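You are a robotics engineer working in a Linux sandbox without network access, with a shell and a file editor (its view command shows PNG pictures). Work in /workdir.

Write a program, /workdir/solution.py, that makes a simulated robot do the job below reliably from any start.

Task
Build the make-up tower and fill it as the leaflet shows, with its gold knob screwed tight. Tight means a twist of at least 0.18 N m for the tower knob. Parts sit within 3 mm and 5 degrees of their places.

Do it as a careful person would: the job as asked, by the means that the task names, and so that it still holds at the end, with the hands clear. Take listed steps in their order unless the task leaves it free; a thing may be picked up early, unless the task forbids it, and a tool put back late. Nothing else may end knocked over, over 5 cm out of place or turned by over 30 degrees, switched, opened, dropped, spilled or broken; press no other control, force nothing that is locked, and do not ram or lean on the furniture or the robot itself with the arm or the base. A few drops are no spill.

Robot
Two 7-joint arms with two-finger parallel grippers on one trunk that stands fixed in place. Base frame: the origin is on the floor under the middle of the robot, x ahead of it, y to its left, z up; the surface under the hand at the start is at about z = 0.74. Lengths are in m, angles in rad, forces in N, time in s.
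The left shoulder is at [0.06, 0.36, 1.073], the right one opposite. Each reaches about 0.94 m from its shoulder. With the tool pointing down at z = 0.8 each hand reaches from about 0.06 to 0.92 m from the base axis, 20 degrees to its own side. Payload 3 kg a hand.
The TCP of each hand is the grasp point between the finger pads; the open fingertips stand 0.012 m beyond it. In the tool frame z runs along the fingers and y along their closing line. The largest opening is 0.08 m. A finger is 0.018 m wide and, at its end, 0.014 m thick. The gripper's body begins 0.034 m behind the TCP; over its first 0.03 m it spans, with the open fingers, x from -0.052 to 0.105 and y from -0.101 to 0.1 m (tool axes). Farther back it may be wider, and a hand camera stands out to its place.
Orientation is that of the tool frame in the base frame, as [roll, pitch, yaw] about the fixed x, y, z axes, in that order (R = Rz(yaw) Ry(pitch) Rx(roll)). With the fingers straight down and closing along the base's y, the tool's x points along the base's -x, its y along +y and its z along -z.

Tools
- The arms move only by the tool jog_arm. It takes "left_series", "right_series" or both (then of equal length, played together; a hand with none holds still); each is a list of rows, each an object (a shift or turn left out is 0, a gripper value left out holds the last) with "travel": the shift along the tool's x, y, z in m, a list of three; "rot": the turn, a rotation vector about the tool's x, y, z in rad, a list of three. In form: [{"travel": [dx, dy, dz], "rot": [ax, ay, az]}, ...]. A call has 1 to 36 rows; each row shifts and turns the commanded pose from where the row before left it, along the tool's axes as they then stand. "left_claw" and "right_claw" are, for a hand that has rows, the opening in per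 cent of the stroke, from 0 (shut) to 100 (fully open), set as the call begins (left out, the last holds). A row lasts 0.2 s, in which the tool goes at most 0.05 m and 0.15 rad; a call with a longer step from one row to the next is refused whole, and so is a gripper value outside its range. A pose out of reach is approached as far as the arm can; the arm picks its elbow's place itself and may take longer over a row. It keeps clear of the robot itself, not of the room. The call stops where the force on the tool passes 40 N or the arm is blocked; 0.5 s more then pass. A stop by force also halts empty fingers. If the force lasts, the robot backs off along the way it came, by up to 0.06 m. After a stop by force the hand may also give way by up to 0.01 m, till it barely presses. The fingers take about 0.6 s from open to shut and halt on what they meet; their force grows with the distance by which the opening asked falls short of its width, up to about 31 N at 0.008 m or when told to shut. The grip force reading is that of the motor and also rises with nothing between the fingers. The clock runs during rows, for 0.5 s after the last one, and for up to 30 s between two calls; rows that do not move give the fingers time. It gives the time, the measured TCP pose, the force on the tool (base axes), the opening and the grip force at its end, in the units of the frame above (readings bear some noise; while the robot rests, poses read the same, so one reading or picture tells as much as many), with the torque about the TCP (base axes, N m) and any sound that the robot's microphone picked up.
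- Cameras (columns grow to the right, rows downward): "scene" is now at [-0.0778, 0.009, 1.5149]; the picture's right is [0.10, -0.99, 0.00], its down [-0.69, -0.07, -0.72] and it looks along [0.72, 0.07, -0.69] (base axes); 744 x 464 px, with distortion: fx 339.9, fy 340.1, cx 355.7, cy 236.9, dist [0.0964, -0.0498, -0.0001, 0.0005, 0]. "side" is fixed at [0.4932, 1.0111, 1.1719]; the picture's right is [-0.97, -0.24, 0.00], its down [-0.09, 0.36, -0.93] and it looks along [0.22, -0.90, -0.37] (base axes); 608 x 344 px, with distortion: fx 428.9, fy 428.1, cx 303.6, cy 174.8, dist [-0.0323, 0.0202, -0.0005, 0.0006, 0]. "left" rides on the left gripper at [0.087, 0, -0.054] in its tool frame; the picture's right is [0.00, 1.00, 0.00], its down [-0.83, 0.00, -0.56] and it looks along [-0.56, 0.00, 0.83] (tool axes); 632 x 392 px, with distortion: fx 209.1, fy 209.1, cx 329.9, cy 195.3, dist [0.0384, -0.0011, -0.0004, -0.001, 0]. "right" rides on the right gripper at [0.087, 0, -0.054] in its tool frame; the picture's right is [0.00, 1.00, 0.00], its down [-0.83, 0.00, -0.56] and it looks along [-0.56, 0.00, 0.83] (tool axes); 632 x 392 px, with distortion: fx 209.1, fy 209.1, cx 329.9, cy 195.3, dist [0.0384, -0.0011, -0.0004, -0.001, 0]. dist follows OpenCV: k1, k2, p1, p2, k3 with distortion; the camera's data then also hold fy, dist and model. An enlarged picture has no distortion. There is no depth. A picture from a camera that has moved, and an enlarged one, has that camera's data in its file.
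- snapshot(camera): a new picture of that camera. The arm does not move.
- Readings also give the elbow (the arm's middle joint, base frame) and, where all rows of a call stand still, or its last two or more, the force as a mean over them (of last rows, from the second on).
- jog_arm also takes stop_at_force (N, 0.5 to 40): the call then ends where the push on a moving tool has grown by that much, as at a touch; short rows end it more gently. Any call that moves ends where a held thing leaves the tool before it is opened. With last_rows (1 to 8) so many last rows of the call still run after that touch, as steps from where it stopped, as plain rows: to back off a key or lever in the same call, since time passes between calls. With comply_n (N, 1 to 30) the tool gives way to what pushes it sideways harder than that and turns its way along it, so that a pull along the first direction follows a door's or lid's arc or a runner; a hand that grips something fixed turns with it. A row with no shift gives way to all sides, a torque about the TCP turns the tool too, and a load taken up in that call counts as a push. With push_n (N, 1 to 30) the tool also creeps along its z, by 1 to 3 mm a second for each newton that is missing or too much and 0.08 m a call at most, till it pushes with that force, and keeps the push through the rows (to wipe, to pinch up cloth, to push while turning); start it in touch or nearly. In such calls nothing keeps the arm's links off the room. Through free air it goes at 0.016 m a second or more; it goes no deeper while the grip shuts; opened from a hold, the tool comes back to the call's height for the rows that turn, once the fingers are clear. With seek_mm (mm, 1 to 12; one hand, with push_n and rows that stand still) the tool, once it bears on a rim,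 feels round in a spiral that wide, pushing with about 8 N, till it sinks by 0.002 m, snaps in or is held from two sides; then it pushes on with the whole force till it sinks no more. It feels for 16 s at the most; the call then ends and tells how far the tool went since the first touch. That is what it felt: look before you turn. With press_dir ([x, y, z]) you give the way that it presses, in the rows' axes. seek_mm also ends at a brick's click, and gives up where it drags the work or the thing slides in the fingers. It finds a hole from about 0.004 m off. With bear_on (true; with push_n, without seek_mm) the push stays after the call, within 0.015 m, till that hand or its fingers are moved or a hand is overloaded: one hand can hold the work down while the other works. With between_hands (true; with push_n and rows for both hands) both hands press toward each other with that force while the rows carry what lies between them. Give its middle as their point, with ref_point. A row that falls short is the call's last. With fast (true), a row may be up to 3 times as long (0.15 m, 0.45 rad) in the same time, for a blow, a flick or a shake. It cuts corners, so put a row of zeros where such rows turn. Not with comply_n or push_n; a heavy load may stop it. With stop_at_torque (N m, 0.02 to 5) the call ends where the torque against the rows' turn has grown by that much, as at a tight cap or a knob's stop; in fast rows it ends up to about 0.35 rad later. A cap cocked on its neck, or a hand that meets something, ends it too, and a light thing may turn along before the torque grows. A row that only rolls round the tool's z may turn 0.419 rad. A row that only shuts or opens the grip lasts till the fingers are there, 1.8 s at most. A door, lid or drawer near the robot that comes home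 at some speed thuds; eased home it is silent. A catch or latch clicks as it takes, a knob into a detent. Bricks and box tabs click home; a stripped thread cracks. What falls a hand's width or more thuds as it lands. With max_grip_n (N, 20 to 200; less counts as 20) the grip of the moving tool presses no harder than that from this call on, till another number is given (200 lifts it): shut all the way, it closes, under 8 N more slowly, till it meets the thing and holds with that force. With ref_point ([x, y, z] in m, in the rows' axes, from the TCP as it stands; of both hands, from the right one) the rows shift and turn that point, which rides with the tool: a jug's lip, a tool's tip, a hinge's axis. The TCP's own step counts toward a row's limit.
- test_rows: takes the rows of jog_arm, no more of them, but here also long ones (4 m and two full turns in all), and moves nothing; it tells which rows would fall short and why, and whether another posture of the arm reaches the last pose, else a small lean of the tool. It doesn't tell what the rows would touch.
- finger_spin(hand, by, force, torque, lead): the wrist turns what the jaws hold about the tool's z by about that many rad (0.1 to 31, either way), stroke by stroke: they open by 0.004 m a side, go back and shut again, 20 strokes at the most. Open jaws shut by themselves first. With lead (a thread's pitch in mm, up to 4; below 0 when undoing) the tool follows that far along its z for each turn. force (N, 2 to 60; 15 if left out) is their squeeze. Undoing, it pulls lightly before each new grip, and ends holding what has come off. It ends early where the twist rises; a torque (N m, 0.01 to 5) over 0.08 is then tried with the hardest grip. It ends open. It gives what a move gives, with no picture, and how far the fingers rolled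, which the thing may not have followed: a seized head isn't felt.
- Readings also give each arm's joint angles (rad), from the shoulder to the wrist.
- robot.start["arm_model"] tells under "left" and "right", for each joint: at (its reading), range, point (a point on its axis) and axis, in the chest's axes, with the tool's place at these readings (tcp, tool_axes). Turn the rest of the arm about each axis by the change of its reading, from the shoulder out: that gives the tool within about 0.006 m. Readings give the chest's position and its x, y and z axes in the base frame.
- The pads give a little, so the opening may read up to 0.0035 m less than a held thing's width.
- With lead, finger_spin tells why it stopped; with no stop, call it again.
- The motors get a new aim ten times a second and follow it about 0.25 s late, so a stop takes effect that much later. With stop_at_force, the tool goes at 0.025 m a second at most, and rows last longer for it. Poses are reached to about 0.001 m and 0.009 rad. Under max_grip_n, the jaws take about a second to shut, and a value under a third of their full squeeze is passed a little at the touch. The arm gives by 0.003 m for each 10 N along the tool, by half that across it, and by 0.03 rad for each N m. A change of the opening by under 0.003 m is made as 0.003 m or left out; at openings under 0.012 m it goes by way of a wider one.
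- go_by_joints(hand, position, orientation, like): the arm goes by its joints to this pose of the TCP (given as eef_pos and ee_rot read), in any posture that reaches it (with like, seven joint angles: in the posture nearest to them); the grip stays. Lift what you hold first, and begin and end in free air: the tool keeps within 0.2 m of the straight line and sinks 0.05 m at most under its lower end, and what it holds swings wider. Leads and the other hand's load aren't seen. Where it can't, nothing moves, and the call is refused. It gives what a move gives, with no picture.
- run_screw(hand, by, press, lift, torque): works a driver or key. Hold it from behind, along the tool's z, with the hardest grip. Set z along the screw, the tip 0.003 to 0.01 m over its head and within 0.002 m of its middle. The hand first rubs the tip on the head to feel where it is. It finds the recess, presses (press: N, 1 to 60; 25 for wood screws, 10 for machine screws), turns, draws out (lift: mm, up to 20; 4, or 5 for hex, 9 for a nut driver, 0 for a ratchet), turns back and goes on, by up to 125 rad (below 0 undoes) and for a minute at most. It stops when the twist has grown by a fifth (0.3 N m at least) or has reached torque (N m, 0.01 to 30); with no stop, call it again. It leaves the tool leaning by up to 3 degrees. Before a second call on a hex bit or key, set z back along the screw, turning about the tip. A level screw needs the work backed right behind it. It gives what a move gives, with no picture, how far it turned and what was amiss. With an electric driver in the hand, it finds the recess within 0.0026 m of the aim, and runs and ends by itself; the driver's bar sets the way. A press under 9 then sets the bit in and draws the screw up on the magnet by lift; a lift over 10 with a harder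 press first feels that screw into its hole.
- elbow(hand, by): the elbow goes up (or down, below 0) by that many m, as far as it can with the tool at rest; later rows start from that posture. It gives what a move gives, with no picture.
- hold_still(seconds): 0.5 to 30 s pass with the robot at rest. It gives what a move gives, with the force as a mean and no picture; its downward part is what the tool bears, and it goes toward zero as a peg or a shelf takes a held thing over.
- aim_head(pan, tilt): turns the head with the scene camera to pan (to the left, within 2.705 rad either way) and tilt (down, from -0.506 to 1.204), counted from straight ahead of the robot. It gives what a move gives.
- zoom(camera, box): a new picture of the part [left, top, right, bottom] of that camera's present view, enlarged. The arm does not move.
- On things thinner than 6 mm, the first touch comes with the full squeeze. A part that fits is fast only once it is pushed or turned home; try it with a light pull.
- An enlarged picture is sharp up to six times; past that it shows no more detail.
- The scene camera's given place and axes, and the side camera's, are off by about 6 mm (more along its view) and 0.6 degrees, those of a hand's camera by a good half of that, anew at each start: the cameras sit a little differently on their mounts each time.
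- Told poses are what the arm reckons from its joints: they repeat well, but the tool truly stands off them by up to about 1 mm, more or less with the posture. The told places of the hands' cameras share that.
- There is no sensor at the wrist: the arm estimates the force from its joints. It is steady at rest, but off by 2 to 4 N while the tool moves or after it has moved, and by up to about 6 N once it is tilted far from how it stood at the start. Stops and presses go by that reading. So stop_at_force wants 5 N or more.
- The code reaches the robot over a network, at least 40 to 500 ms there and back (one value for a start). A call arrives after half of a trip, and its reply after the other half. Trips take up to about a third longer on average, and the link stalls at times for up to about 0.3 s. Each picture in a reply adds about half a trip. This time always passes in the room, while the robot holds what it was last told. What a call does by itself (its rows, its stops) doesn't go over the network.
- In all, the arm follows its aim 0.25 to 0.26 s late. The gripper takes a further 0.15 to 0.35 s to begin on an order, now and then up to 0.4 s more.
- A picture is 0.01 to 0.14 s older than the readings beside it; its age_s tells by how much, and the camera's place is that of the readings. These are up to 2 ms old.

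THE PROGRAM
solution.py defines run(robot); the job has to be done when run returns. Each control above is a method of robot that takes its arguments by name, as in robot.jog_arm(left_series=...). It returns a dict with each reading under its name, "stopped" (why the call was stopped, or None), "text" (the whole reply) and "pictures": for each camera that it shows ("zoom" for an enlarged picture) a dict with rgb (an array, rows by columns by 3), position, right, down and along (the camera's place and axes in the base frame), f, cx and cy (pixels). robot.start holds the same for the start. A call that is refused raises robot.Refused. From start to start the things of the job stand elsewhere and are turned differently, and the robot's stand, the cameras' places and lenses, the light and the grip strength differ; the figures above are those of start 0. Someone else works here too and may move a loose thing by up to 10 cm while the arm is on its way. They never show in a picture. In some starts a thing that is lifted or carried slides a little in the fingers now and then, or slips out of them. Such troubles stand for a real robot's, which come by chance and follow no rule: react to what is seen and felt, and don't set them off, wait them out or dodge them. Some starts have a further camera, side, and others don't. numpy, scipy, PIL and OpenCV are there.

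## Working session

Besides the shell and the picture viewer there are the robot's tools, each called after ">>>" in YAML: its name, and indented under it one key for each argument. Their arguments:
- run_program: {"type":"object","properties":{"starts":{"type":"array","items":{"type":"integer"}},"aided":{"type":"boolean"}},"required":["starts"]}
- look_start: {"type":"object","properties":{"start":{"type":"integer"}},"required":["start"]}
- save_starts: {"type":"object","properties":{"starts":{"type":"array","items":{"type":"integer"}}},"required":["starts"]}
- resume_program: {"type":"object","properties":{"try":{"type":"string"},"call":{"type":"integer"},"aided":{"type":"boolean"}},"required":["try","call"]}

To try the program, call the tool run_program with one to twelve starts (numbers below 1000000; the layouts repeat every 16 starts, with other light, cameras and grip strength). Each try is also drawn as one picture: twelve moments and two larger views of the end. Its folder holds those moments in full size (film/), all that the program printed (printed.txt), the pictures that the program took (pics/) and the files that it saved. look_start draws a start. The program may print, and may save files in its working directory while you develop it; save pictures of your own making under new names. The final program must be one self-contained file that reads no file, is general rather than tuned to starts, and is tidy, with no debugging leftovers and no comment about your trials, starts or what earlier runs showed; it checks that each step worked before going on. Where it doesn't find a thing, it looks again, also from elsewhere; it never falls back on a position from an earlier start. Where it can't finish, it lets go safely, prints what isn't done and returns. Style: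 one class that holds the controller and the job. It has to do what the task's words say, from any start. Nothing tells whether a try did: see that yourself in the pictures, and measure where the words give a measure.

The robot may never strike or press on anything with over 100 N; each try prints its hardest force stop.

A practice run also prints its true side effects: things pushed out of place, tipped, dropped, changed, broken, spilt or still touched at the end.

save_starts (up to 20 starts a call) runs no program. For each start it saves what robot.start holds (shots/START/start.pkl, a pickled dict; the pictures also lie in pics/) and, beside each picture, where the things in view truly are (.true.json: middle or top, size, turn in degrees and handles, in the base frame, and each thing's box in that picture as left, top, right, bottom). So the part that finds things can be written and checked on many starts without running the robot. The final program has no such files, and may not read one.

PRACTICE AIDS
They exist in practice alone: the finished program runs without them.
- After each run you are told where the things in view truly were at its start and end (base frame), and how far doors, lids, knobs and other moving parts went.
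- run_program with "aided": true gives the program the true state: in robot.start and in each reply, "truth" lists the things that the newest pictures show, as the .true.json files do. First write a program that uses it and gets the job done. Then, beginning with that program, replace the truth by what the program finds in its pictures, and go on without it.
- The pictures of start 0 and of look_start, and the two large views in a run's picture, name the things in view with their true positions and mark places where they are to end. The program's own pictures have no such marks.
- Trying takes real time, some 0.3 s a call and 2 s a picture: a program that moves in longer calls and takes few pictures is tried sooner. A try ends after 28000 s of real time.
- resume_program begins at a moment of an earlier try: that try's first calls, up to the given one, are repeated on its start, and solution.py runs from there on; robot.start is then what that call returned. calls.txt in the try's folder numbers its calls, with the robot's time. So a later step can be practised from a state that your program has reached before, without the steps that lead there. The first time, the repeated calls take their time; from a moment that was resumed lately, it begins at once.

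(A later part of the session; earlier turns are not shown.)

```bash
cd /workdir && ls && wc -l src/*.py dev/devlog.py && cat src/d_job.py
```

```text
bak
build.py
dev
mont.py
pics
runs
shots
solution.py
src
start0
   318 src/a_shapes.py
   544 src/b_vision.py
   410 src/c_room.py
   859 src/d_job.py
    55 dev/devlog.py
  2186 total


# ------------------------------------------------------------------ the job

ROWS_PER_CALL = 36
FULL_OPENING = 80.0
ARM_PLAY = np.array([0.4, 0.4, 0.5, 0.005, 0.005, 0.005])
PAD_BOX = (180, 220, 480, 380)
OVERVIEW_BOXES = [(0, 62, 350, 278), (282, 62, 632, 278)]
SEARCH_AREA = ((500, 1030), (-720, 780))

# Poses of the left hand as x, y, z and yaw; the right hand's are their mirror images.
PARKED = (440, 380, 1150, 0)
LOOKOUTS = [(580, 300, 1120, 0), (730, 200, 1080, -QUARTER), (720, 160, 1080, -3.0), (680, 450, 1080, 0)]
# The sides from which a camera is shown a thing: yaw, tilt, greatest distance from the shoulder,
# height over the thing's foot, and how far the hand stands back if the thing is tall.
SIDES = [(0, 0.3, 700, 180, 130), (0, 0, 760, 150, 0), (-QUARTER, 0, 770, 150, 130), (-3.1, -0.35, 800, 160, 130)]

KNOB_PITCH = 1.25
KNOB_TORQUE = 0.3
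MOST_SETBACKS_IN_A_ROW = 10
MOST_TAKES_IN_A_ROW = 25


class Setback(Exception):
    """A step did not work out; the job goes on from a new look at the table."""


class TowerBuilder:
    """Holds the robot, what is known of the table, and the steps of the job."""

    def __init__(self, robot):
        self.robot = robot
        self.hands = [Record(name=name, side=side, part=None, hold=None, grip=None, offset=np.zeros(3), calibrated=False)
                      for name, side in (('left', 1), ('right', -1))]
        self.note(robot.start)
        for hand in self.hands:
            hand.aim = hand.tool
            hand.lens = lens = robot.start['pictures'][hand.name]
            axes = Rotation.from_matrix(np.array([lens['right'], lens['down'], lens['along']]).T).as_matrix()
            hand.mount = hand.told_mount = inverse(hand.tool) @ pose_of(1000 * np.array(lens['position']), axes)
            hand.shoulder = 1000 * np.add(robot.start['chest position'], robot.start['arm_model'][hand.name]['point'][0])
        self.loose, self.tower = [], []
        self.table, self.free_cells, self.foreign = None, None, np.zeros((0, 6))
        self.tried_takes, self.suspect, self.hindrance = [], None, None
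        self.least_room, self.tiers_are_square, self.tower_has_moved = USUAL_ROOM, False, False

    # -------------------------------------------------------------- moving

    def note(self, reply):
        self.reply, self.at_rest = reply, False
        for hand in self.hands:
            axes = Rotation.from_euler('xyz', reply[hand.name + '_ee_rot']).as_matrix()
            hand.tool = pose_of(1000 * np.array(reply[hand.name + '_eef_pos']) - hand.offset, axes)
            hand.gap, hand.elbow = 1000 * reply[hand.name + '_finger_gap'], 1000 * np.array(reply[hand.name + '_elbow'])

    def jog(self, hand, poses, opening=None, **options):
        """Takes the tool through the poses, a row for each. Tells whether nothing stopped it."""
        if opening is not None:
            options[hand.name + '_claw'] = 100 * opening / FULL_OPENING
        for first in range(0, len(poses), ROWS_PER_CALL):
            batch = poses[first:first + ROWS_PER_CALL]
            steps = [inverse(before) @ after for before, after in zip([hand.aim, *batch], batch)]
            rows = [{'travel': (step[:3, 3] / 1000).tolist(), 'rot': vector_of(step[:3, :3]).tolist()} for step in steps]
            self.note(self.robot.jog_arm(**{hand.name + '_series': rows}, **options))
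            DEV.jog(self, hand, batch[-1], len(rows), options)  #DEV
            self.hindrance = self.reply['stopped'] or ('out of reach' if 'out of reach' in self.reply['text'] else None)
            hand.aim = hand.tool if self.hindrance else batch[-1]
            self.check_hold()
            if self.hindrance:
                return False
        return True

    def check_hold(self):
        for hand in self.hands:
            if hand.part and (hand.gap < hand.hold.width - 4.5 or hand.gap < 1.5 or 'left the tool' in (self.reply['stopped'] or '')):
                part, hand.part = hand.part, None
                raise Setback(f'the {part.kind} has slipped out of the fingers')

    def move(self, hand, waypoints, row_shift=ROW_SHIFT, **options):
        """Goes straight from waypoint to waypoint, slowing down at each."""
        poses = [hand.aim]
        for waypoint in waypoints:
            poses += paced(hand, [poses[-1], waypoint], row_shift)
        return self.jog(hand, poses[1:], **options)

    def set_opening(self, hand, opening, **options):
        self.jog(hand, [hand.aim], opening, **options)

    def rest(self):
        """Lets the arms come to rest, and allows for where they stand off their aims by more than their play."""
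        if not self.at_rest:
            self.note(self.robot.hold_still(seconds=0.5))
            self.at_rest = True
            self.check_hold()
            for hand in self.hands:
                error = inverse(hand.aim) @ hand.tool
                error = np.r_[error[:3, 3], vector_of(error[:3, :3])]
                hand.aim = twisted(hand.aim, error - np.clip(error, -ARM_PLAY, ARM_PLAY))

    def travel(self, hand, goal, opening=None):
        """Goes up and across, over all that is in the way, to the goal or as near above it as is safe.
        If it is stopped, it goes back the way it came."""
        points = [hand_points(gap, 12) for gap in {hand.gap, opening or hand.gap}]
        if hand.part:
            points += [apply(hand.grip, hand.part.model.hull), apply(hand.grip, hand.part.model.skin[:, :3])]
        still_out = [kind for kind in HOLDS if sum(part.kind == kind for part in self.tower) < COUNTS[kind]]
        floor = TABLE_Z + 12 + max((MODELS[kind].height for kind in still_out), default=0)
        way = way_over(hand, goal, np.vstack(points), self.walls(), floor)
        rising = paced(hand, [hand.aim, way[0]], 30) if distance(hand.aim, way[0]) > 1 else []
        if not self.jog(hand, rising + paced(hand, way), opening):
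            hindrance, passed = self.hindrance, np.argmin([rows_needed(hand, hand.aim, pose) for pose in way])
            if passed:
                self.jog(hand, paced(hand, [hand.aim, *way[passed - 1::-1]]))
            raise Setback(f'the {hand.name} hand was stopped on its way: {hindrance}')
        if distance(hand.tool, way[-1]) > 15 or angle_between(hand.tool, way[-1]) > 0.1:
            raise Setback(f'the {hand.name} hand fell short')
        self.raise_elbow(hand)

    def raise_elbow(self, hand):
        """Brings back up an elbow that has drifted sideways, where it could meet a wall."""
        x, y, _ = wrist_of(hand, hand.tool)[0] - hand.shoulder
        if abs((hand.elbow - hand.shoulder)[:2] @ [-y, x]) > 60 * np.hypot(x, y):
            DEV.elbow(self, hand, 'before')  #DEV
            self.note(self.robot.elbow(hand=hand.name, by=0.2))
            DEV.elbow(self, hand, 'after')  #DEV

    def lower(self, hand, goal):
        """Goes over the goal and then down to it, feeling for anything in the way."""
        above = shifted(goal, UP * max(0, hand.aim[2, 3] - goal[2, 3]))
        if not self.move(hand, [above, goal], 12, stop_at_force=9):
            raise Setback(f'the {hand.name} hand was stopped on its way down: {self.hindrance}')

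    def go_to_station(self, hand, station):
        x, y, z, yaw = station
        goal = pose_of((x, hand.side * y, z), tool_axes(hand.side * yaw))
        if distance(hand.tool, goal) > 20:
            self.travel(hand, goal, None if hand.part else FULL_OPENING)

    def make_way_for(self, hand):
        for other in self.hands:
            if other is not hand:
                self.go_to_station(other, PARKED)

    # -------------------------------------------------------------- looking

    def zoom(self, hand, box):
        picture = self.robot.zoom(camera=hand.name, box=[float(side) for side in box])['pictures']['zoom']
        return make_view(picture, hand)

    def look(self, hand, points):
        """An enlarged picture of these points."""
        self.rest()
        seen = apply(inverse(hand.tool @ hand.mount), points)
        rays = np.clip(seen[:, :2] / np.maximum(seen[:, 2:], 5), -1.6, 1.6)
        lens = hand.lens
        pixels = rays * (1 + lens['dist'][0] * (rays ** 2).sum(1, keepdims=True)) * lens['f'] + [lens['cx'], lens['cy']]
        size = np.array(lens['rgb'].shape[1::-1])
        low, high = np.clip([pixels.min(0) - 8, pixels.max(0) + 8], 0, size)
        half = np.maximum(high - low, size / 6) / 2
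        middle = np.clip((low + high) / 2, half, size - half)
        return self.zoom(hand, [*(middle - half), *(middle + half)])

    def look_at(self, hand, thing):
        return self.look(hand, apply(thing.pose, thing.model.hull))

    def overview(self, lookout):
        """Views of the table from the empty hands; they take turns at the lookouts that lie close together."""
        views = []
        for hand in [hand for hand in self.hands if not hand.part]:
            for other in sorted(self.hands, key=lambda other: other.side * other.tool[1, 3]):
                self.go_to_station(other, lookout if other is hand or lookout is LOOKOUTS[0] and not other.part else PARKED)
            self.rest()
            views += [self.zoom(hand, box) for box in OVERVIEW_BOXES]
        return views

    def things(self, but=None):
        return [thing for thing in self.tower + self.loose if thing is not but]

    def in_sight(self, but=None):
        """All things that can hide others, with those in the hands."""
        held = [make_thing(hand.part.kind, hand.tool @ hand.grip) for hand in self.hands if hand.part not in (None, but)]
        return self.things(but) + held

    def walls(self, but=None):
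        return np.vstack([uprights(self.things(but)), self.foreign])

    def part(self, kind):
        """The tower's part of this kind."""
        return next(part for part in self.tower if part.kind == kind)

    def move_thing(self, thing, pose):
        """Gives a thing a new pose, along with all that it carries in the tower."""
        motion, moved = pose @ inverse(thing.pose), [thing]
        for part in self.tower:
            if part.parent in moved:
                moved.append(part)
        for part in moved:
            part.pose = motion @ part.pose

    def refit(self, thing, views, freedom, reaches=(6, 3, 2, 1.2, 0.7, 0.5), turns=(0,)):
        """Fits a thing anew, beginning at each of these turns about its axis."""
        freedom = np.array(freedom) * [1, 1, 1, 1, 1, shows_turn(thing)]
        fit = max((fit_edges(thing.model, thing.pose @ pose_of(rotation=about_z(turn)), views, self.in_sight(thing), freedom, reaches)
                   for turn in turns), key=lambda fit: fit.support)
        DEV.fit(self, 'refit', thing, views, fit)  #DEV
        if fit.support < 0.3 or fit.count < 15:
            raise Setback(f'the {thing.kind} is not where it was')
        self.move_thing(thing, fit.pose)

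    def follow_tower(self, guide, goal, view, freedom, reaches=(6, 3, 2, 1.2, 0.7, 0.5)):
        """Fits the tower anew by its guide, unless the held part hides that. Gives where the goal then is."""
        place = inverse(guide.pose) @ goal
        if len(edge_samples(view, guide.model, guide.pose, self.in_sight(guide))[0]) > 60:
            self.refit(guide, [view], freedom, reaches)
        return guide.pose @ place

    def check_surroundings(self, hand, spot):
        """Makes sure that nothing has been moved near the spot."""
        view = self.look(hand, spot + lattice((-170, 0, 170), (-170, 0, 170), [0]))
        for thing in self.loose:
            if thing.kind != 'rack' and np.linalg.norm((thing.pose[:3, 3] - spot)[:2]) < 240:
                score = colour_match(thing, [view], self.in_sight(thing))
                DEV.around(thing, score)  #DEV
                if score < -0.4 and fit_edges(thing.model, thing.pose, [view], self.in_sight(thing), STANDING_STILL, (2, 1.2)).support < 0.55:
                    raise Setback(f'a {thing.kind} has been moved')

    def circle_round(self, hand, points, tall=False):
        """Views of these points from several sides."""
        self.make_way_for(hand)
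        x, y, _ = points.mean(0) - hand.shoulder
        bearing, views = np.arctan2(y, x), []
        for yaw, tilt, farthest, height, back in SIDES:
            spot = [x, y] - polar(back * tall, bearing + hand.side * yaw)
            spot = hand.shoulder[:2] + spot * min(1, farthest / np.linalg.norm(spot))
            self.travel(hand, pose_of((*spot, max(points[:, 2].min(), TABLE_Z) + height), tool_axes(bearing + hand.side * yaw, tilt)))
            views.append(self.look(hand, points))
        return views

    def distances_from_shoulders(self, spots):
        return np.array([np.linalg.norm((spots - hand.shoulder)[:, :2], axis=1) for hand in self.hands])

    def hand_near(self, spot):
        return min(self.hands, key=lambda hand: np.linalg.norm(spot - hand.shoulder))

    # -------------------------------------------------------------- finding the parts

    def calibrate(self):
        """Finds how the hands' cameras sit on their mounts, from their own pads and from the base."""
        views = self.overview(LOOKOUTS[0])
        for hand in self.hands:
            if not hand.calibrated:
                hand.pads = [self.zoom(hand, PAD_BOX)]
                rough_mount(hand, hand.pads)
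                hand.table_colour = table_colour([view for view in views if view.hand is hand])
        shape = MODELS['base']
        places = likely_places(shape, stances_of(shape), SEARCH_AREA, views, self.masks(views), 1)
        if not places:
            raise Setback('the base is not to be seen')
        pose = fit_any_turn(shape, places[0], views, []).pose
        for hand in self.hands:
            if not hand.calibrated:
                views = self.circle_round(hand, apply(pose, shape.hull))
                fit = fit_mount(hand, hand.pads, views, shape, pose, [], (10, 6, 3, 2, 1.2, 0.7, 0.5, 0.5))
                DEV.say('calibrated', hand.name, fit.support, fit.pose[:3, 3], (inverse(hand.told_mount) @ hand.mount)[:3, 3])  #DEV
                if fit.support < 0.45:
                    raise Setback(f'the {hand.name} camera does not see the base where it was')
                known = any(other.calibrated for other in self.hands) and distance(pose, fit.pose) < 3
                pose = pose_of((*(pose if known else fit.pose)[:2, 3], TABLE_Z), fit.pose[:3, :3])
                hand.calibrated, hand.offset = True, (fit.pose - pose)[:3, 3]
                hand.aim = shifted(hand.aim, -hand.offset)
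                self.note(self.reply)

    def look_round(self):
        """Finds the tower and the standing parts anew, from as many lookouts as it takes. Gives the views."""
        views = []
        for lookout in LOOKOUTS:
            views += self.overview(lookout)
            remembered, self.loose = self.loose, []
< truncated lines 297-576 >
...llow_tower(guide, goal, self.look_at(hand, guide), STANDING_HIGH)
        self.follow_grip(hand, self.look(hand, apply(hand.tool @ hand.grip, hand.part.model.hull)))
        self.lower(hand, shifted(goal, UP * hover) @ inverse(hand.grip))
        return self.aim(hand, goal, hover, guide)

    def aim(self, hand, goal, hover, guide):
        """Looks at the held part and its place together and lines them up. Gives the place."""
        points = apply(hand.tool @ hand.grip, hand.part.model.hull)
        if guide:
            edges = apply(guide.pose, guide.model.edges[:, :3])
            points = np.vstack([points, edges[np.linalg.norm((edges - goal[:3, 3])[:, :2], axis=1) < hand.part.model.radius + 45]])
        view = self.look(hand, points)
        if not self.follow_grip(hand, view) and guide:
            raise Setback(f'the {hand.part.kind} does not sit in the fingers as it should')
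        if guide:
            goal = self.follow_tower(guide, goal, view, STANDING_STILL, (2, 1.2, 0.7, 0.5))
        self.move(hand, [shifted(goal, UP * hover) @ inverse(hand.grip)], 5)
        return goal

    def press(self, hand, goal, beyond=5.0, force=10):
        """Lowers the held part till it bears. Gives how far it then stands above its place."""
        self.move(hand, [shifted(goal, -UP * beyond) @ inverse(hand.grip)], 2, stop_at_force=force)
        proud = (hand.tool @ hand.grip)[2, 3] - goal[2, 3]
        DEV.press(self, hand, goal)  #DEV
        if hand.tool[2, 3] > hand.aim[2, 3] + 1:
            self.move(hand, [shifted(hand.aim, UP * (hand.tool - hand.aim)[2, 3])])
        return proud

    def release(self, hand):
        """Lets go of the held part, which counts as loose until it is seen in its place."""
        part = hand.part
        part.pose = hand.tool @ hand.grip
        hand.part = None
        self.set_opening(hand, hand.hold.opening)
        self.loose.append(part)
        return part

    def put_on_table(self, hand, goal):
        self.bring(hand, goal, 14 if shows_edge_only(hand.part, hand.hold) else 5)
        self.press(hand, goal, 15)
        part = self.release(hand)
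        self.travel(hand, hand.aim)
        if has_fallen(part) or hand.hold in FALLEN_HOLDS[part.kind]:
            self.loose.remove(part)
            if not self.examine(part):
                raise Setback(f'the {part.kind} is not where it was put')
        else:
            part.pose = on_table(part.pose)
            self.refit(part, [self.look_at(hand, part)], STANDING)
        self.suspect = None

    def put_in_tower(self, hand, goal, step):
        """Pushes the held part home, lets go of it and checks how it sits."""
        guide = self.part(step.parent)
        if step.kind != 'knob' or distance(hand.part.pose, goal) > step.proud:
            goal = self.push_home(hand, self.bring(hand, goal, step.hover, guide), step, guide)
        if step.kind == 'knob':
            self.screw_tight(hand)
        part = self.release(hand)
        self.travel(hand, hand.aim)
        part.pose = goal
        self.refit(part, [self.look_at(hand, part), *self.side_views(hand, part, hand.aim)], SEATED, (2, 1.2, 0.7, 0.5))
        if not sits_at(part, goal):
            raise Setback(f'the {step.kind} does not sit in its place')
        if 'tier' not in step.kind:
            part.pose = goal
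        self.join(part, guide)

    def push_home(self, hand, goal, step, guide):
        """Tries a few times to push the held part into its place. One that keeps stopping
        part of the way in is home as well, but has slid in the fingers."""
        for tries_left in (2, 1, 0):
            if self.press(hand, goal, step.beyond) < (step.proud if tries_left else max(step.proud, step.depth - 3)):
                return goal
            self.move(hand, [shifted(goal, UP * step.hover) @ inverse(hand.grip)], 10)
            goal = self.aim(hand, goal, step.hover, guide)
        raise Setback(f'the {step.kind} does not go into its place')

    def join(self, part, parent):
        """Counts a loose part as a part of the tower."""
        self.loose.remove(part)
        self.tower.append(part)
        part.parent, self.tried_takes, self.suspect, self.least_room = parent, [], None, USUAL_ROOM

    def screw_tight(self, hand):
        """Screws the held knob down until it takes the torque."""
        for _ in range(5):
            self.note(self.robot.finger_spin(hand=hand.name, by=25, force=25, torque=KNOB_TORQUE, lead=KNOB_PITCH))
            hand.aim = hand.tool
            DEV.say('spin', hand.tool[:3, 3], hand.gap, self.reply['text'][self.reply['text'].find('fingers rolled'):].replace(chr(10),' | '))  #DEV
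            if self.reply['stopped']:
                break
        if 'torque' not in (self.reply['stopped'] or ''):
            self.release(hand)
            raise Setback('the knob does not come tight')

    def measure_tower(self):
        """Fits the base and the tiers anew, from several sides. Gives the views."""
        points = np.vstack([apply(part.pose, part.model.hull) for part in self.tower])
        views = self.circle_round(self.hand_near(points.mean(0)), points, tall=True)
        for part in self.tower:
            if part.kind in ('base', 'large tier', 'small tier'):
                self.refit(part, views, TWISTED, (2, 2, 1.2, 0.7, 0.5), np.linspace(-0.14, 0.14, 9))
        DEV.say('NOTE twists', np.degrees(self.twists()), 'base', self.part('base').pose[:3, 3], np.degrees(heading(self.part('base').pose)))  #DEV
        self.tower_has_moved = False
        return views

    def twists(self):
        """How far each tier is turned against the base."""
        return np.array([wrap(heading(part.pose) - heading(self.tower[0].pose), QUARTER) for part in self.tower if 'tier' in part.kind])

    def square_tiers(self):
        """Tightening the knob turns the tiers within the play of their pegs; this turns them back by the top post."""
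        tier = self.part('small tier')
        for _ in range(3):
            self.measure_tower()
            if np.abs(self.twists()).max() < 0.035:
                break
            plan = self.plan(tier, [tier.pose])
            if plan.cost == np.inf:
                break
            hand = plan.hand
            self.make_way_for(hand)
            self.travel(hand, plan.take @ plan.grip, plan.hold.opening)
            self.lower(hand, plan.take @ plan.grip)
            self.set_opening(hand, 0, max_grip_n=plan.hold.squeeze)
            turn_back = plan.take @ pose_of(rotation=about_z(-self.twists().mean())) @ inverse(plan.take)
            self.jog(hand, between(hand, hand.aim, turn_back @ hand.aim, [0.25, 0.5, 0.75, 1]))
            self.set_opening(hand, plan.hold.opening)
            self.move_thing(self.part('large tier'), turn_back @ self.part('large tier').pose)
        self.tiers_are_square = True

    # -------------------------------------------------------------- the leaflet's steps

    def put_aside(self, thing, keep_clear=()):
        """Stands a thing on a free spot within easy reach. Tells whether there was a way to."""
        plan = self.plan(thing, self.free_spots(thing, keep_clear), fetching=True)
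        if plan.cost < np.inf:
            self.carry_to_table(plan)
        return plan.cost < np.inf

    def carry_to_table(self, plan):
        self.pick(plan)
        self.put_on_table(plan.hand, plan.put)

    def put_down(self, hand):
        """Sets the held part down on a free spot, from where it is taken anew."""
        part, grip, walls = hand.part, inverse(hand.grip), self.walls()
        part.pose = hand.tool @ hand.grip
        ways = [Record(goal=goal, cost=cost + awkwardness(hand, goal @ grip, hand.hold.points, walls))
                for cost, goals in settings_down(part, hand.hold, grip, self.free_spots(part)) for goal in goals]
        if any(way.cost < np.inf for way in ways):
            self.make_way_for(hand)
            self.put_on_table(hand, min(ways, key=lambda way: way.cost).goal)
        else:
            self.put_back(hand)

    def put_back(self, hand):
        """Lowers the held part where it was taken, till it bears on something, and lets go of it."""
        self.make_way_for(hand)
        self.travel(hand, hand.taken_at)
        self.lower(hand, shifted(hand.taken_at, UP * 20))
        self.press(hand, hand.taken_at @ hand.grip)
        self.suspect = self.release(hand)
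        self.travel(hand, hand.aim)

    def clear_way(self, things, goals):
        """Puts aside something that keeps one of the things from the goals, or that thing itself. Tells whether it could."""
        for thing in things:
            keep_clear = [np.array([[*pose[:2, 3], *pose[:2, 3], 130, TABLE_Z] for pose in (thing.pose, *goals)])]
            if any(self.put_aside(other, keep_clear) for other in [*self.in_the_way_of(thing, goals), thing]):
                return True
            if any(self.put_aside(other, keep_clear) for other in self.in_the_way_of(thing, self.free_spots(thing))):
                return True
        return False

    def prepare(self, things, goals, fetching=False):
        """A plan that takes one of the things to one of the goals. First moves what makes that
        impossible; where nothing can be moved, the hands make do with less room."""
        for _ in range(6):
            plan = min((self.plan(thing, goals, fetching) for thing in things), key=lambda plan: plan.cost)
            if plan.cost < np.inf:
                return plan
            if not self.clear_way(things, goals):
                if self.least_room == TIGHT_ROOM:
                    break
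                self.least_room = TIGHT_ROOM
        raise Setback(f'there is no way to take the {things[0].kind} to its place')

    def set_base(self):
        """Clears a work place and stands the base there."""
        base = self.loose_of('base')[0]
        place, in_the_way = self.choose_work_place(base)
        DEV.say('work place', place[:3, 3], [thing.kind for thing in in_the_way])  #DEV
        for thing in in_the_way:
            self.carry_to_table(self.prepare([thing], self.free_spots(thing, [uprights([make_thing('base', place)])]), fetching=True))
        self.carry_to_table(self.prepare([base], [place]))
        self.join(base, None)

    def loose_of(self, kind):
        things = [thing for thing in self.loose if thing.kind == kind]
        if not things:
            raise Setback(f'no {kind} is to be seen')
        return things

    def open_places(self, step):
        places = [self.part(step.parent).pose @ place for place in step.places]
        return [place for place in places if not any(part.kind == step.kind and distance(part.pose, place) < 20 for part in self.tower)]

    def add(self, step):
        """Brings one more part of a step into the tower, or first stands up one that has fallen."""
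        things, places = self.loose_of(step.kind), self.open_places(step)
        seated = [thing for thing, place in product(things, places) if step.kind != 'knob' and sits_at(thing, place)]
        standing = [thing for thing in things if not has_fallen(thing)]
        if seated:
            self.join(seated[0], self.part(step.parent))
        elif not standing:
            self.carry_to_table(self.prepare(things[:1], self.free_spots(things[0])))
        elif not any(self.put_aside(thing) for thing in things if has_fallen(thing)):
            on_tower = [thing for thing in standing if distance(thing.pose, self.tower[0].pose) < 200 and thing.pose[2, 3] > TABLE_Z + 10]
            plan = self.prepare(on_tower or standing, places)
            self.pick(plan)
            self.put_in_tower(plan.hand, plan.put, step)

    def inspect(self):
        """Checks that the finished tower shows all its parts, and takes those that it does not for loose again."""
        views = self.measure_tower()
        DEV.say('NOTE inspect', ' '.join(f'{part.kind[:3]}{100 * colour_match(part, views, self.things(part)):.0f}' for part in self.tower))  #DEV
        for part in self.tower:
            if COUNTS[part.kind] > 1 and colour_match(part, views, self.things(part)) < -0.42:
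                self.tower.remove(part)
                self.loose.append(part)
                raise Setback(f'a {part.kind} has left its place')

    def work(self):
        if not all(hand.calibrated for hand in self.hands):
            self.calibrate()
        for hand in self.hands:
            if hand.part:
                self.glance_round()
                self.put_down(hand)
        self.survey()
        if not self.tower:
            self.set_base()
        elif self.tower_has_moved:
            self.measure_tower()
        for step in STEPS:
            while self.open_places(step):
                self.add(step)
            if step.kind == 'knob' and not self.tiers_are_square:
                self.square_tiers()
        self.inspect()

    def draw_back(self):
        """Opens the empty hands and lifts them clear of what they were about."""
        for hand in self.hands:
            if hand.hold and not hand.part:
                self.set_opening(hand, max(hand.hold.opening, min(hand.gap + 6, FULL_OPENING)))
                self.move(hand, [shifted(hand.aim, UP * np.clip(1040 - hand.aim[2, 3], 0, 100))], 25)
                hand.hold = None
        self.rest()

    def attempt(self, action):
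        """Tells whether an action went through; prints what kept it from that."""
        try:
            action()
        except (Setback, self.robot.Refused) as setback:
            print(f'Setback: {setback}.')
            DEV.setback(self, setback)  #DEV
            return False
        return True

    def leave(self):
        """Sets down whatever is still held and parks the hands."""
        for hand, set_down in product(self.hands, (self.put_down, self.put_back)):
            if hand.part:
                self.attempt(lambda: set_down(hand))
        self.attempt(self.draw_back)
        for hand in self.hands:
            self.attempt(lambda: self.go_to_station(hand, PARKED))

    def report(self):
        lacking = {kind: COUNTS[kind] - sum(part.kind == kind for part in self.tower) for kind in HOLDS}
        faults = [f'{count} x {kind} not in place' for kind, count in lacking.items() if count]
        if not faults and np.abs(self.twists()).max() > np.radians(5):
            faults.append('the tiers are turned against the base')
        print('Not done: ' + ', '.join(faults) + '.' if faults else 'The tower is built and filled, and its knob is tight.')

    def build(self):
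        setbacks, most_parts = 0, 0
        while setbacks < MOST_SETBACKS_IN_A_ROW and not self.attempt(self.work):
            self.attempt(self.draw_back)
            setbacks = 1 if len(self.tower) > most_parts else setbacks + 1
            most_parts = max(most_parts, len(self.tower))
        self.leave()
        self.report()


def run(robot):
    DEV.begin(robot)  #DEV
    TowerBuilder(robot).build()
```

```bash
cd /workdir && sed -n 290,580p src/d_job.py
```

```text
        known, views = self.loose, self.look_round()
        for thing in known:
            if self.missing(thing.kind) and self.has_room(thing.model, thing.pose) and colour_match(thing, views, self.in_sight()) > -0.3:
                self.loose.append(thing)

    def survey(self):
        """Finds all the parts and maps the table. What may be the suspect, the part that
        has last slipped or not been taken, gets a close look."""
        suspect, self.suspect = self.suspect, None
        trusted = [thing for thing in self.loose if thing is not suspect]
        self.loose = [thing for thing in self.loose if thing is not suspect or not has_fallen(thing)]
        views = self.look_round()
        if self.table is None:
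            self.map_out(views)
        doubtful = [thing for thing in self.loose if suspect and thing.kind == suspect.kind
                    and all(distance(thing.pose, other.pose) > 7 for other in trusted if other.kind == thing.kind)]
        self.loose = [thing for thing in self.loose if thing not in doubtful]
        for thing in doubtful:
            self.examine(thing)
        for kind in HOLDS:
            if self.missing(kind):
                self.find_fallen(kind, views)
        self.map_out(views)

    def map_out(self, views):
        self.table, foreign = map_table(views, self.things())
        self.free_cells = self.table & ~foreign
        self.foreign = foreign_uprights(foreign | beyond_table_ends(self.table))
        DEV.map(self, self.table, foreign)  #DEV

    def missing(self, kind):
        """How many parts of a kind are not accounted for."""
        return COUNTS[kind] - sum(thing.kind == kind for thing in self.in_sight())

    def find_tower(self, views):
        """Follows the tower if it has been moved."""
        base = self.tower[0]
        shape = assembly([(part.model, inverse(base.pose) @ part.pose) for part in self.tower], QUARTER)
        known, fit = (fit_edges(shape, base.pose, views, [], ON_TABLE, reaches) for reaches in ((1.2,), (3, 2, 1.2, 0.7)))
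        if fit.support < 0.5:
            masks = [explained(view, []) for view in views]
            places = likely_places(shape, [pose_of(UP * TABLE_Z, base.pose[:3, :3])], SEARCH_AREA, views, masks, 1)
            fit = max((fit_any_turn(shape, pose, views, []) for pose in [base.pose, *places]), key=lambda fit: fit.support)
        DEV.lines.append(f'tower {known.support:.2f} {fit.support:.2f} {distance(fit.pose, base.pose):.1f}')  #DEV
        if fit.support > known.support + 0.1 and (distance(fit.pose, base.pose) > 4 or angle_between(fit.pose, base.pose) > 0.05):
            self.move_thing(base, on_table(fit.pose))
            self.tower_has_moved = True

    def find_standing(self, views, remembered):
        """Finds the parts that stand on the table or in the rack, or still lie where they have fallen."""
        for kind in COUNTS:
            shape = self.rack_as_left(remembered) if kind == 'rack' else MODELS[kind]
            known = [thing for thing in remembered if thing.kind == kind]
            self.loose += [thing for thing in known if has_fallen(thing) and colour_match(thing, views, self.in_sight()) > 0.3]
            if kind == 'divider':
                self.adopt_racked(views)
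            if self.missing(kind):
                places = likely_places(shape, stances_of(shape), SEARCH_AREA, views, self.masks(views), self.missing(kind) + 3)
                self.adopt(kind, shape, places + [settled(thing.pose) for thing in known if not has_fallen(thing)], views)

    def find_fallen(self, kind, views):
        """Examines the spots, on the table or on other things, where the views show a kind's paints."""
        shape, walls = MODELS[kind], uprights(self.things())
        cells = MAP_CELLS[self.table.ravel() & (self.distances_from_shoulders(MAP_CELLS).min(0) < 920)]
        tops = np.full(len(cells), TABLE_Z)
        for wall in walls:
            tops = np.maximum(tops, wall[5] * (sideways_gaps(cells, wall[None])[:, 0] < 25))
        points = np.vstack([cells[tops + shape.height / 2 + 12 > TABLE_Z + z] + UP * z for z in np.arange(3, 250, 7.0)])
        for spot in likely_spots(shape, points, views, self.masks(views), self.missing(kind) + 3):
            if self.missing(kind):
                self.examine(make_thing(kind, pose_of(spot - shape.centre)))

    def examine(self, thing):
        """Looks closely, from several sides, for a part that may lie in any way near its pose.
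        Tells whether it is there, and then counts it as loose."""
        shape, spot, foreign = thing.model, centre_of(thing), self.foreign
        reach = np.hypot(shape.radius, shape.height / 2) + 20
        self.foreign = np.vstack([foreign, [*spot[:2], *spot[:2], reach, spot[2] + shape.height]])
        views = self.circle_round(self.hand_near(spot), spot + lattice(*[(-reach, reach)] * 3) * [1, 1, 0.5])
        self.foreign = foreign
        self.adopt_racked(views, spot)
        if not self.missing(thing.kind):
            return True
        fit = fit_any_attitude(shape, thing.pose, views, self.in_sight())
        DEV.fallen(self, thing, views, fit)  #DEV
        there = is_convincing(fit) and fit.colour > 0.2
        if there:
            thing.pose = settled(fit.pose)
            self.loose.append(thing)
        return there

    @staticmethod
    def rack_as_left(things):
        """The model of the rack with the dividers that it held among these things."""
        racks, dividers = ([thing.pose for thing in things if thing.kind == kind] for kind in ('rack', 'divider'))
        return loaded_rack([place for place in RACK_PLACES
                            if not racks or any(distance(racks[0] @ pose_of(place), pose) < 10 for pose in dividers)])

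    def masks(self, views, more=()):
        """The pixels that tell nothing about a further part."""
        return [explained(view, [*self.in_sight(), *more]) for view in views]

    def adopt(self, kind, shape, poses, views):
        """Takes those of the poses at which the views bear a missing part out, the best first."""
        fits = [fit_any_turn(shape, pose, views, self.in_sight()) for pose in poses if self.has_room(shape, pose)]
        while fits and self.missing(kind):
            masks = self.masks(views)
            for fit in fits:
                fit.colour = colour_score(shape, fit.pose, views, masks)
            DEV.adopt(kind, fits, list(filter(is_convincing, fits)), self.missing(kind) == 1)  #DEV
            fits = sorted(filter(is_convincing, fits), key=lambda fit: fit.colour + fit.support)
            if fits:
                self.loose.append(make_thing(kind, fits.pop().pose))
            fits = [fit for fit in fits if self.has_room(shape, fit.pose)]

    def slots(self):
        """An upright divider for each of the rack's slots."""
        return [make_thing('divider', rack.pose @ pose_of(place)) for rack in self.loose if rack.kind == 'rack' for place in RACK_PLACES]

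    def adopt_racked(self, views, spot=None):
        """Finds anew the dividers that stand in the rack's slots, or in those near a spot."""
        slots, shape, found = self.slots(), MODELS['divider'], []
        rest = [thing for thing in self.in_sight() if not any(stands_in(thing, slot.pose) for slot in slots)]
        for slot in slots:
            if spot is None or np.linalg.norm(centre_of(slot) - spot) < 80:
                self.loose = [thing for thing in self.loose if not stands_in(thing, slot.pose)]
                others = rest + [other for other in slots if other is not slot]
                masks = [explained(view, others) for view in views]
                fits = [fit_edges(shape, slot.pose @ stance, views, others, IN_SLOT, (2, 1.2, 0.7), slot.pose) for stance in SLOT_STANCES]
                for fit in fits:
                    fit.colour = colour_score(shape, fit.pose, views, masks)
                DEV.lines.append('|'.join(f'{100 * fit.colour:.0f}/{100 * fit.support:.0f}' for fit in fits))  #DEV
                fits = [fit for fit in fits if fit.colour > -0.1 and fit.support > 0.68]
                found += sorted(fits, key=lambda fit: fit.support)[-1:]
        found.sort(key=lambda fit: -fit.support - fit.colour)
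        self.loose += [make_thing('divider', fit.pose) for fit in found[:self.missing('divider')]]

    def has_room(self, shape, pose):
        core = apply(pose, shape.centre + 0.6 * (shape.hull - shape.centre))
        return clearance(np.vstack([core, apply(pose, shape.centre)]), uprights(self.things())) > 0

    # -------------------------------------------------------------- choosing grips and places

    def plan(self, thing, goals, fetching=False, ignored=()):
        """The hand, the grip and the poses in which a thing is best taken and put at one of the goals."""
        walls = np.vstack([uprights([other for other in self.things(thing) if other not in ignored]), self.foreign])
        options = fallen_options(thing, goals) if has_fallen(thing) else standing_options(thing, goals, fetching)
        if has_fallen(thing):
            # The fingertips may come right down onto what it lies on.
            walls[walls[:, 5] < centre_of(thing)[2] + 2, 5] -= 4.5
        best = Record(cost=np.inf)
        for option, hand in product(options, self.hands):
            if option.cost >= best.cost or not option.puts:
                continue
            points = option.hold.points
            takes = [self.trouble(hand, pose @ option.grip, points, walls) for pose in option.takes]
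            if option.cost + min(takes) >= best.cost:
                continue
            puts = [self.trouble(hand, pose @ option.grip, points, walls) + righting_trouble(hand, thing.model, pose, points, walls)
                    for pose in option.puts]
            cost = option.cost + min(takes) + min(puts)
            if cost < best.cost:
                best = Record(cost=cost, thing=thing, hand=hand, hold=option.hold, grip=option.grip,
                              take=option.takes[np.argmin(takes)], put=option.puts[np.argmin(puts)])
        return best

    def trouble(self, hand, tool, points, walls):
        """What a pose costs a hand; more for each time that one like it has been tried in vain."""
        tries = sum(other is hand and distance(tool, tried) < 20 and angle_between(tool, tried) < 0.3 for other, tried in self.tried_takes)
        return awkwardness(hand, tool, points, walls, self.least_room) + 3 * tries

    def in_the_way_of(self, thing, goals):
        """The loose parts that keep the hands from taking a thing to one of the goals."""
        movable = [other for other in self.loose if other is not thing and other.kind not in ('rack', 'divider')]
        movable.sort(key=lambda other: min(distance(other.pose, pose) for pose in [thing.pose, *goals]))
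        for count in range(1, 5):
            plan = self.plan(thing, goals, ignored=movable[:count])
            if plan.cost < np.inf:
                points = [arm_points(plan.hand, pose @ plan.grip, plan.hold.points) for pose in (plan.take, plan.put)]
                return [other for other in movable[:count] if clearance(np.vstack(points), uprights([other])) < self.least_room]
        return []

    def table_room(self):
        """For each cell of the map, how far it is from the table's edge and from foreign things."""
        cells = np.pad(self.free_cells, 1).astype(np.uint8)
        return cv2.distanceTransform(cells, cv2.DIST_L2, 5)[1:-1, 1:-1].ravel() * MAP_STEP

    def free_spots(self, thing, keep_clear=()):
        """Poses on the table, the nearest first, where a thing can stand well apart from all else."""
        margin = 120 if has_fallen(thing) and thing.model.radius < 40 else 70
        spots = MAP_CELLS[self.table_room() > thing.model.radius + margin - 25]
        gaps = sideways_gaps(spots, np.vstack([self.walls(thing), *keep_clear])).min(1) - thing.model.radius
        spots, gaps = spots[gaps > 25], gaps[gaps > 25]
        farness = self.distances_from_shoulders(spots).min(0)
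        costs = np.linalg.norm(spots - thing.pose[:3, 3], axis=1) + 5 * np.maximum(0, margin - gaps) + 5 * np.maximum(0, farness - 740)
        return [pose_of(spots[i]) for i in best_apart(spots, -costs, 40, 4)]

    def choose_work_place(self, base):
        """Where both hands reach all of the tower and the least has to be put aside. Gives that too."""
        spots = MAP_CELLS[self.table_room() > base.model.radius + 10]
        others = self.things(base)
        gaps = np.array([sideways_gaps(spots, uprights([thing])).min(1) for thing in others]) - base.model.radius
        farness = self.distances_from_shoulders(spots).max(0)
        trouble = np.array([{'rack': 1000, 'large tier': 3}.get(thing.kind, 1) for thing in others])
        costs = np.maximum(0, farness - 715) / 22 + trouble @ (gaps < 22) + 0.004 * np.maximum(0, 60 - gaps).sum(0)
        best = costs.argmin()
        return pose_of(spots[best]), [thing for thing, gap in zip(others, gaps[:, best]) if gap < 22]

    # -------------------------------------------------------------- taking and placing

    def side_views(self, hand, thing, tool):
        """A view from beside this tool pose, if from there the thing shows only its edge."""
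        if not shows_edge_only(thing, hand.hold):
            return []
        sides = [tool @ pose_of((0, aside, 0)) for aside in (-70, 70)]
        self.travel(hand, max(sides, key=lambda side: spare_reach(hand, side)), hand.hold.opening)
        return [self.look_at(hand, thing)]

    def pick(self, plan):
        """Takes a thing as planned and measures how it sits in the fingers."""
        hand, thing, grip = plan.hand, plan.thing, plan.grip
        DEV.plan(self, plan)  #DEV
        if len(self.tried_takes) >= MOST_TAKES_IN_A_ROW:
            raise Setback('all these takes have brought no further part into the tower')
        thing.pose, hand.hold, opening, self.suspect = plan.take, plan.hold, plan.hold.opening, thing
        self.tried_takes.append((hand, thing.pose @ grip))
        self.make_way_for(hand)
        views = self.side_views(hand, thing, thing.pose @ grip)
        self.travel(hand, thing.pose @ grip, opening)
        self.check_surroundings(hand, thing.pose[:3, 3])
        self.refit(thing, [*views, self.look_at(hand, thing)], STANDING)
        self.lower(hand, shifted(thing.pose @ grip, UP * 2 * has_fallen(thing)))
        self.refit(thing, [*views, self.look_at(hand, thing)], STANDING_STILL, (3, 2, 1.2, 0.7, 0.5))
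        if has_fallen(thing):
            self.move(hand, [shifted(thing.pose @ grip, -UP * 1.5)], 2, stop_at_force=8)
        elif distance(hand.tool, thing.pose @ grip) > 1:
            self.move(hand, [thing.pose @ grip], 5)
        self.set_opening(hand, 0, max_grip_n=plan.hold.squeeze)
        if not -3.8 < hand.gap - plan.hold.width < 1.5:
            raise Setback(f'the fingers did not close on the {thing.kind}')
        self.loose.remove(thing)
        hand.part, hand.grip, hand.taken_at = thing, centred(plan.hold, inverse(hand.tool) @ thing.pose), hand.tool

    def follow_grip(self, hand, view):
        """Allows for any slide of the held part in the fingers, and tells whether the view bears its pose out.
        They flatten a pot a little. A divider that is held by its faces shows only its edge, which tells too little."""
        part, others = hand.part, self.things()
        part.pose = hand.tool @ hand.grip
        pose = hand.tool @ np.diag([1, 0.96 if part.kind == 'pot' else 1, 1, 1]) @ hand.grip
        frame = pose_of(hand.tool[:3, 3], about_z(heading(hand.tool)))
        freedom = np.array(HELD) * [1, 1, 1, 1, 1, part.model.period > 0]
        fit = fit_edges(part.model, pose, [view], others, freedom, (1.2, 0.7, 0.5), frame)
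        DEV.fit(self, 'grip', Record(**{**vars(part), 'pose': pose}), [view], fit, frame)  #DEV
        if shows_edge_only(part, hand.hold) or fit.count < 15 or fit.support > 0.85:
            return True
        starts = [(0, (10, 5, 2, 1.2, 0.7, 0.5, 0.5)), *[(slide, (1.2, 0.7, 0.5)) for slide in np.arange(-4.5, 14, 1.5)]]
        slid = max((fit_edges(part.model, shifted(pose, -UP * slide), [view], others, freedom, reaches, frame)
                    for slide, reaches in starts), key=lambda fit: fit.support)
        DEV.fit(self, 'slid', Record(**{**vars(part), 'pose': pose}), [view], slid, frame)  #DEV
        if slid.support > max(0.4, fit.support + 0.12):
            hand.grip = inverse(hand.tool) @ slid.pose @ inverse(pose) @ part.pose
            DEV.say('  SLID', part.kind)  #DEV
        return slid.support > 0.4

    def bring(self, hand, goal, hover, guide=None):
        """Brings the held part to hover over its place, which moves with the guide. Gives the place."""
        self.travel(hand, goal @ inverse(hand.grip))
        self.check_surroundings(hand, goal[:3, 3])
        if guide:
            goal = self.follow_tower(guide, goal, self.look_at(hand, guide), STANDING_HIGH)
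        self.follow_grip(hand, self.look(hand, apply(hand.tool @ hand.grip, hand.part.model.hull)))
        self.lower(hand, shifted(goal, UP * hover) @ inverse(hand.grip))
        return self.aim(hand, goal, hover, guide)

    def aim(self, hand, goal, hover, guide):
        """Looks at the held part and its place together and lines them up. Gives the place."""
        points = apply(hand.tool @ hand.grip, hand.part.model.hull)
        if guide:
            edges = apply(guide.pose, guide.model.edges[:, :3])
            points = np.vstack([points, edges[np.linalg.norm((edges - goal[:3, 3])[:, :2], axis=1) < hand.part.model.radius + 45]])
        view = self.look(hand, points)
        if not self.follow_grip(hand, view) and guide:
            raise Setback(f'the {hand.part.kind} does not sit in the fingers as it should')
        if guide:
            goal = self.follow_tower(guide, goal, view, STANDING_STILL, (2, 1.2, 0.7, 0.5))
        self.move(hand, [shifted(goal, UP * hover) @ inverse(hand.grip)], 5)
        return goal

    def press(self, hand, goal, beyond=5.0, force=10):
        """Lowers the held part till it bears. Gives how far it then stands above its place."""
        self.move(hand, [shifted(goal, -UP * beyond) @ inverse(hand.grip)], 2, stop_at_force=force)
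```

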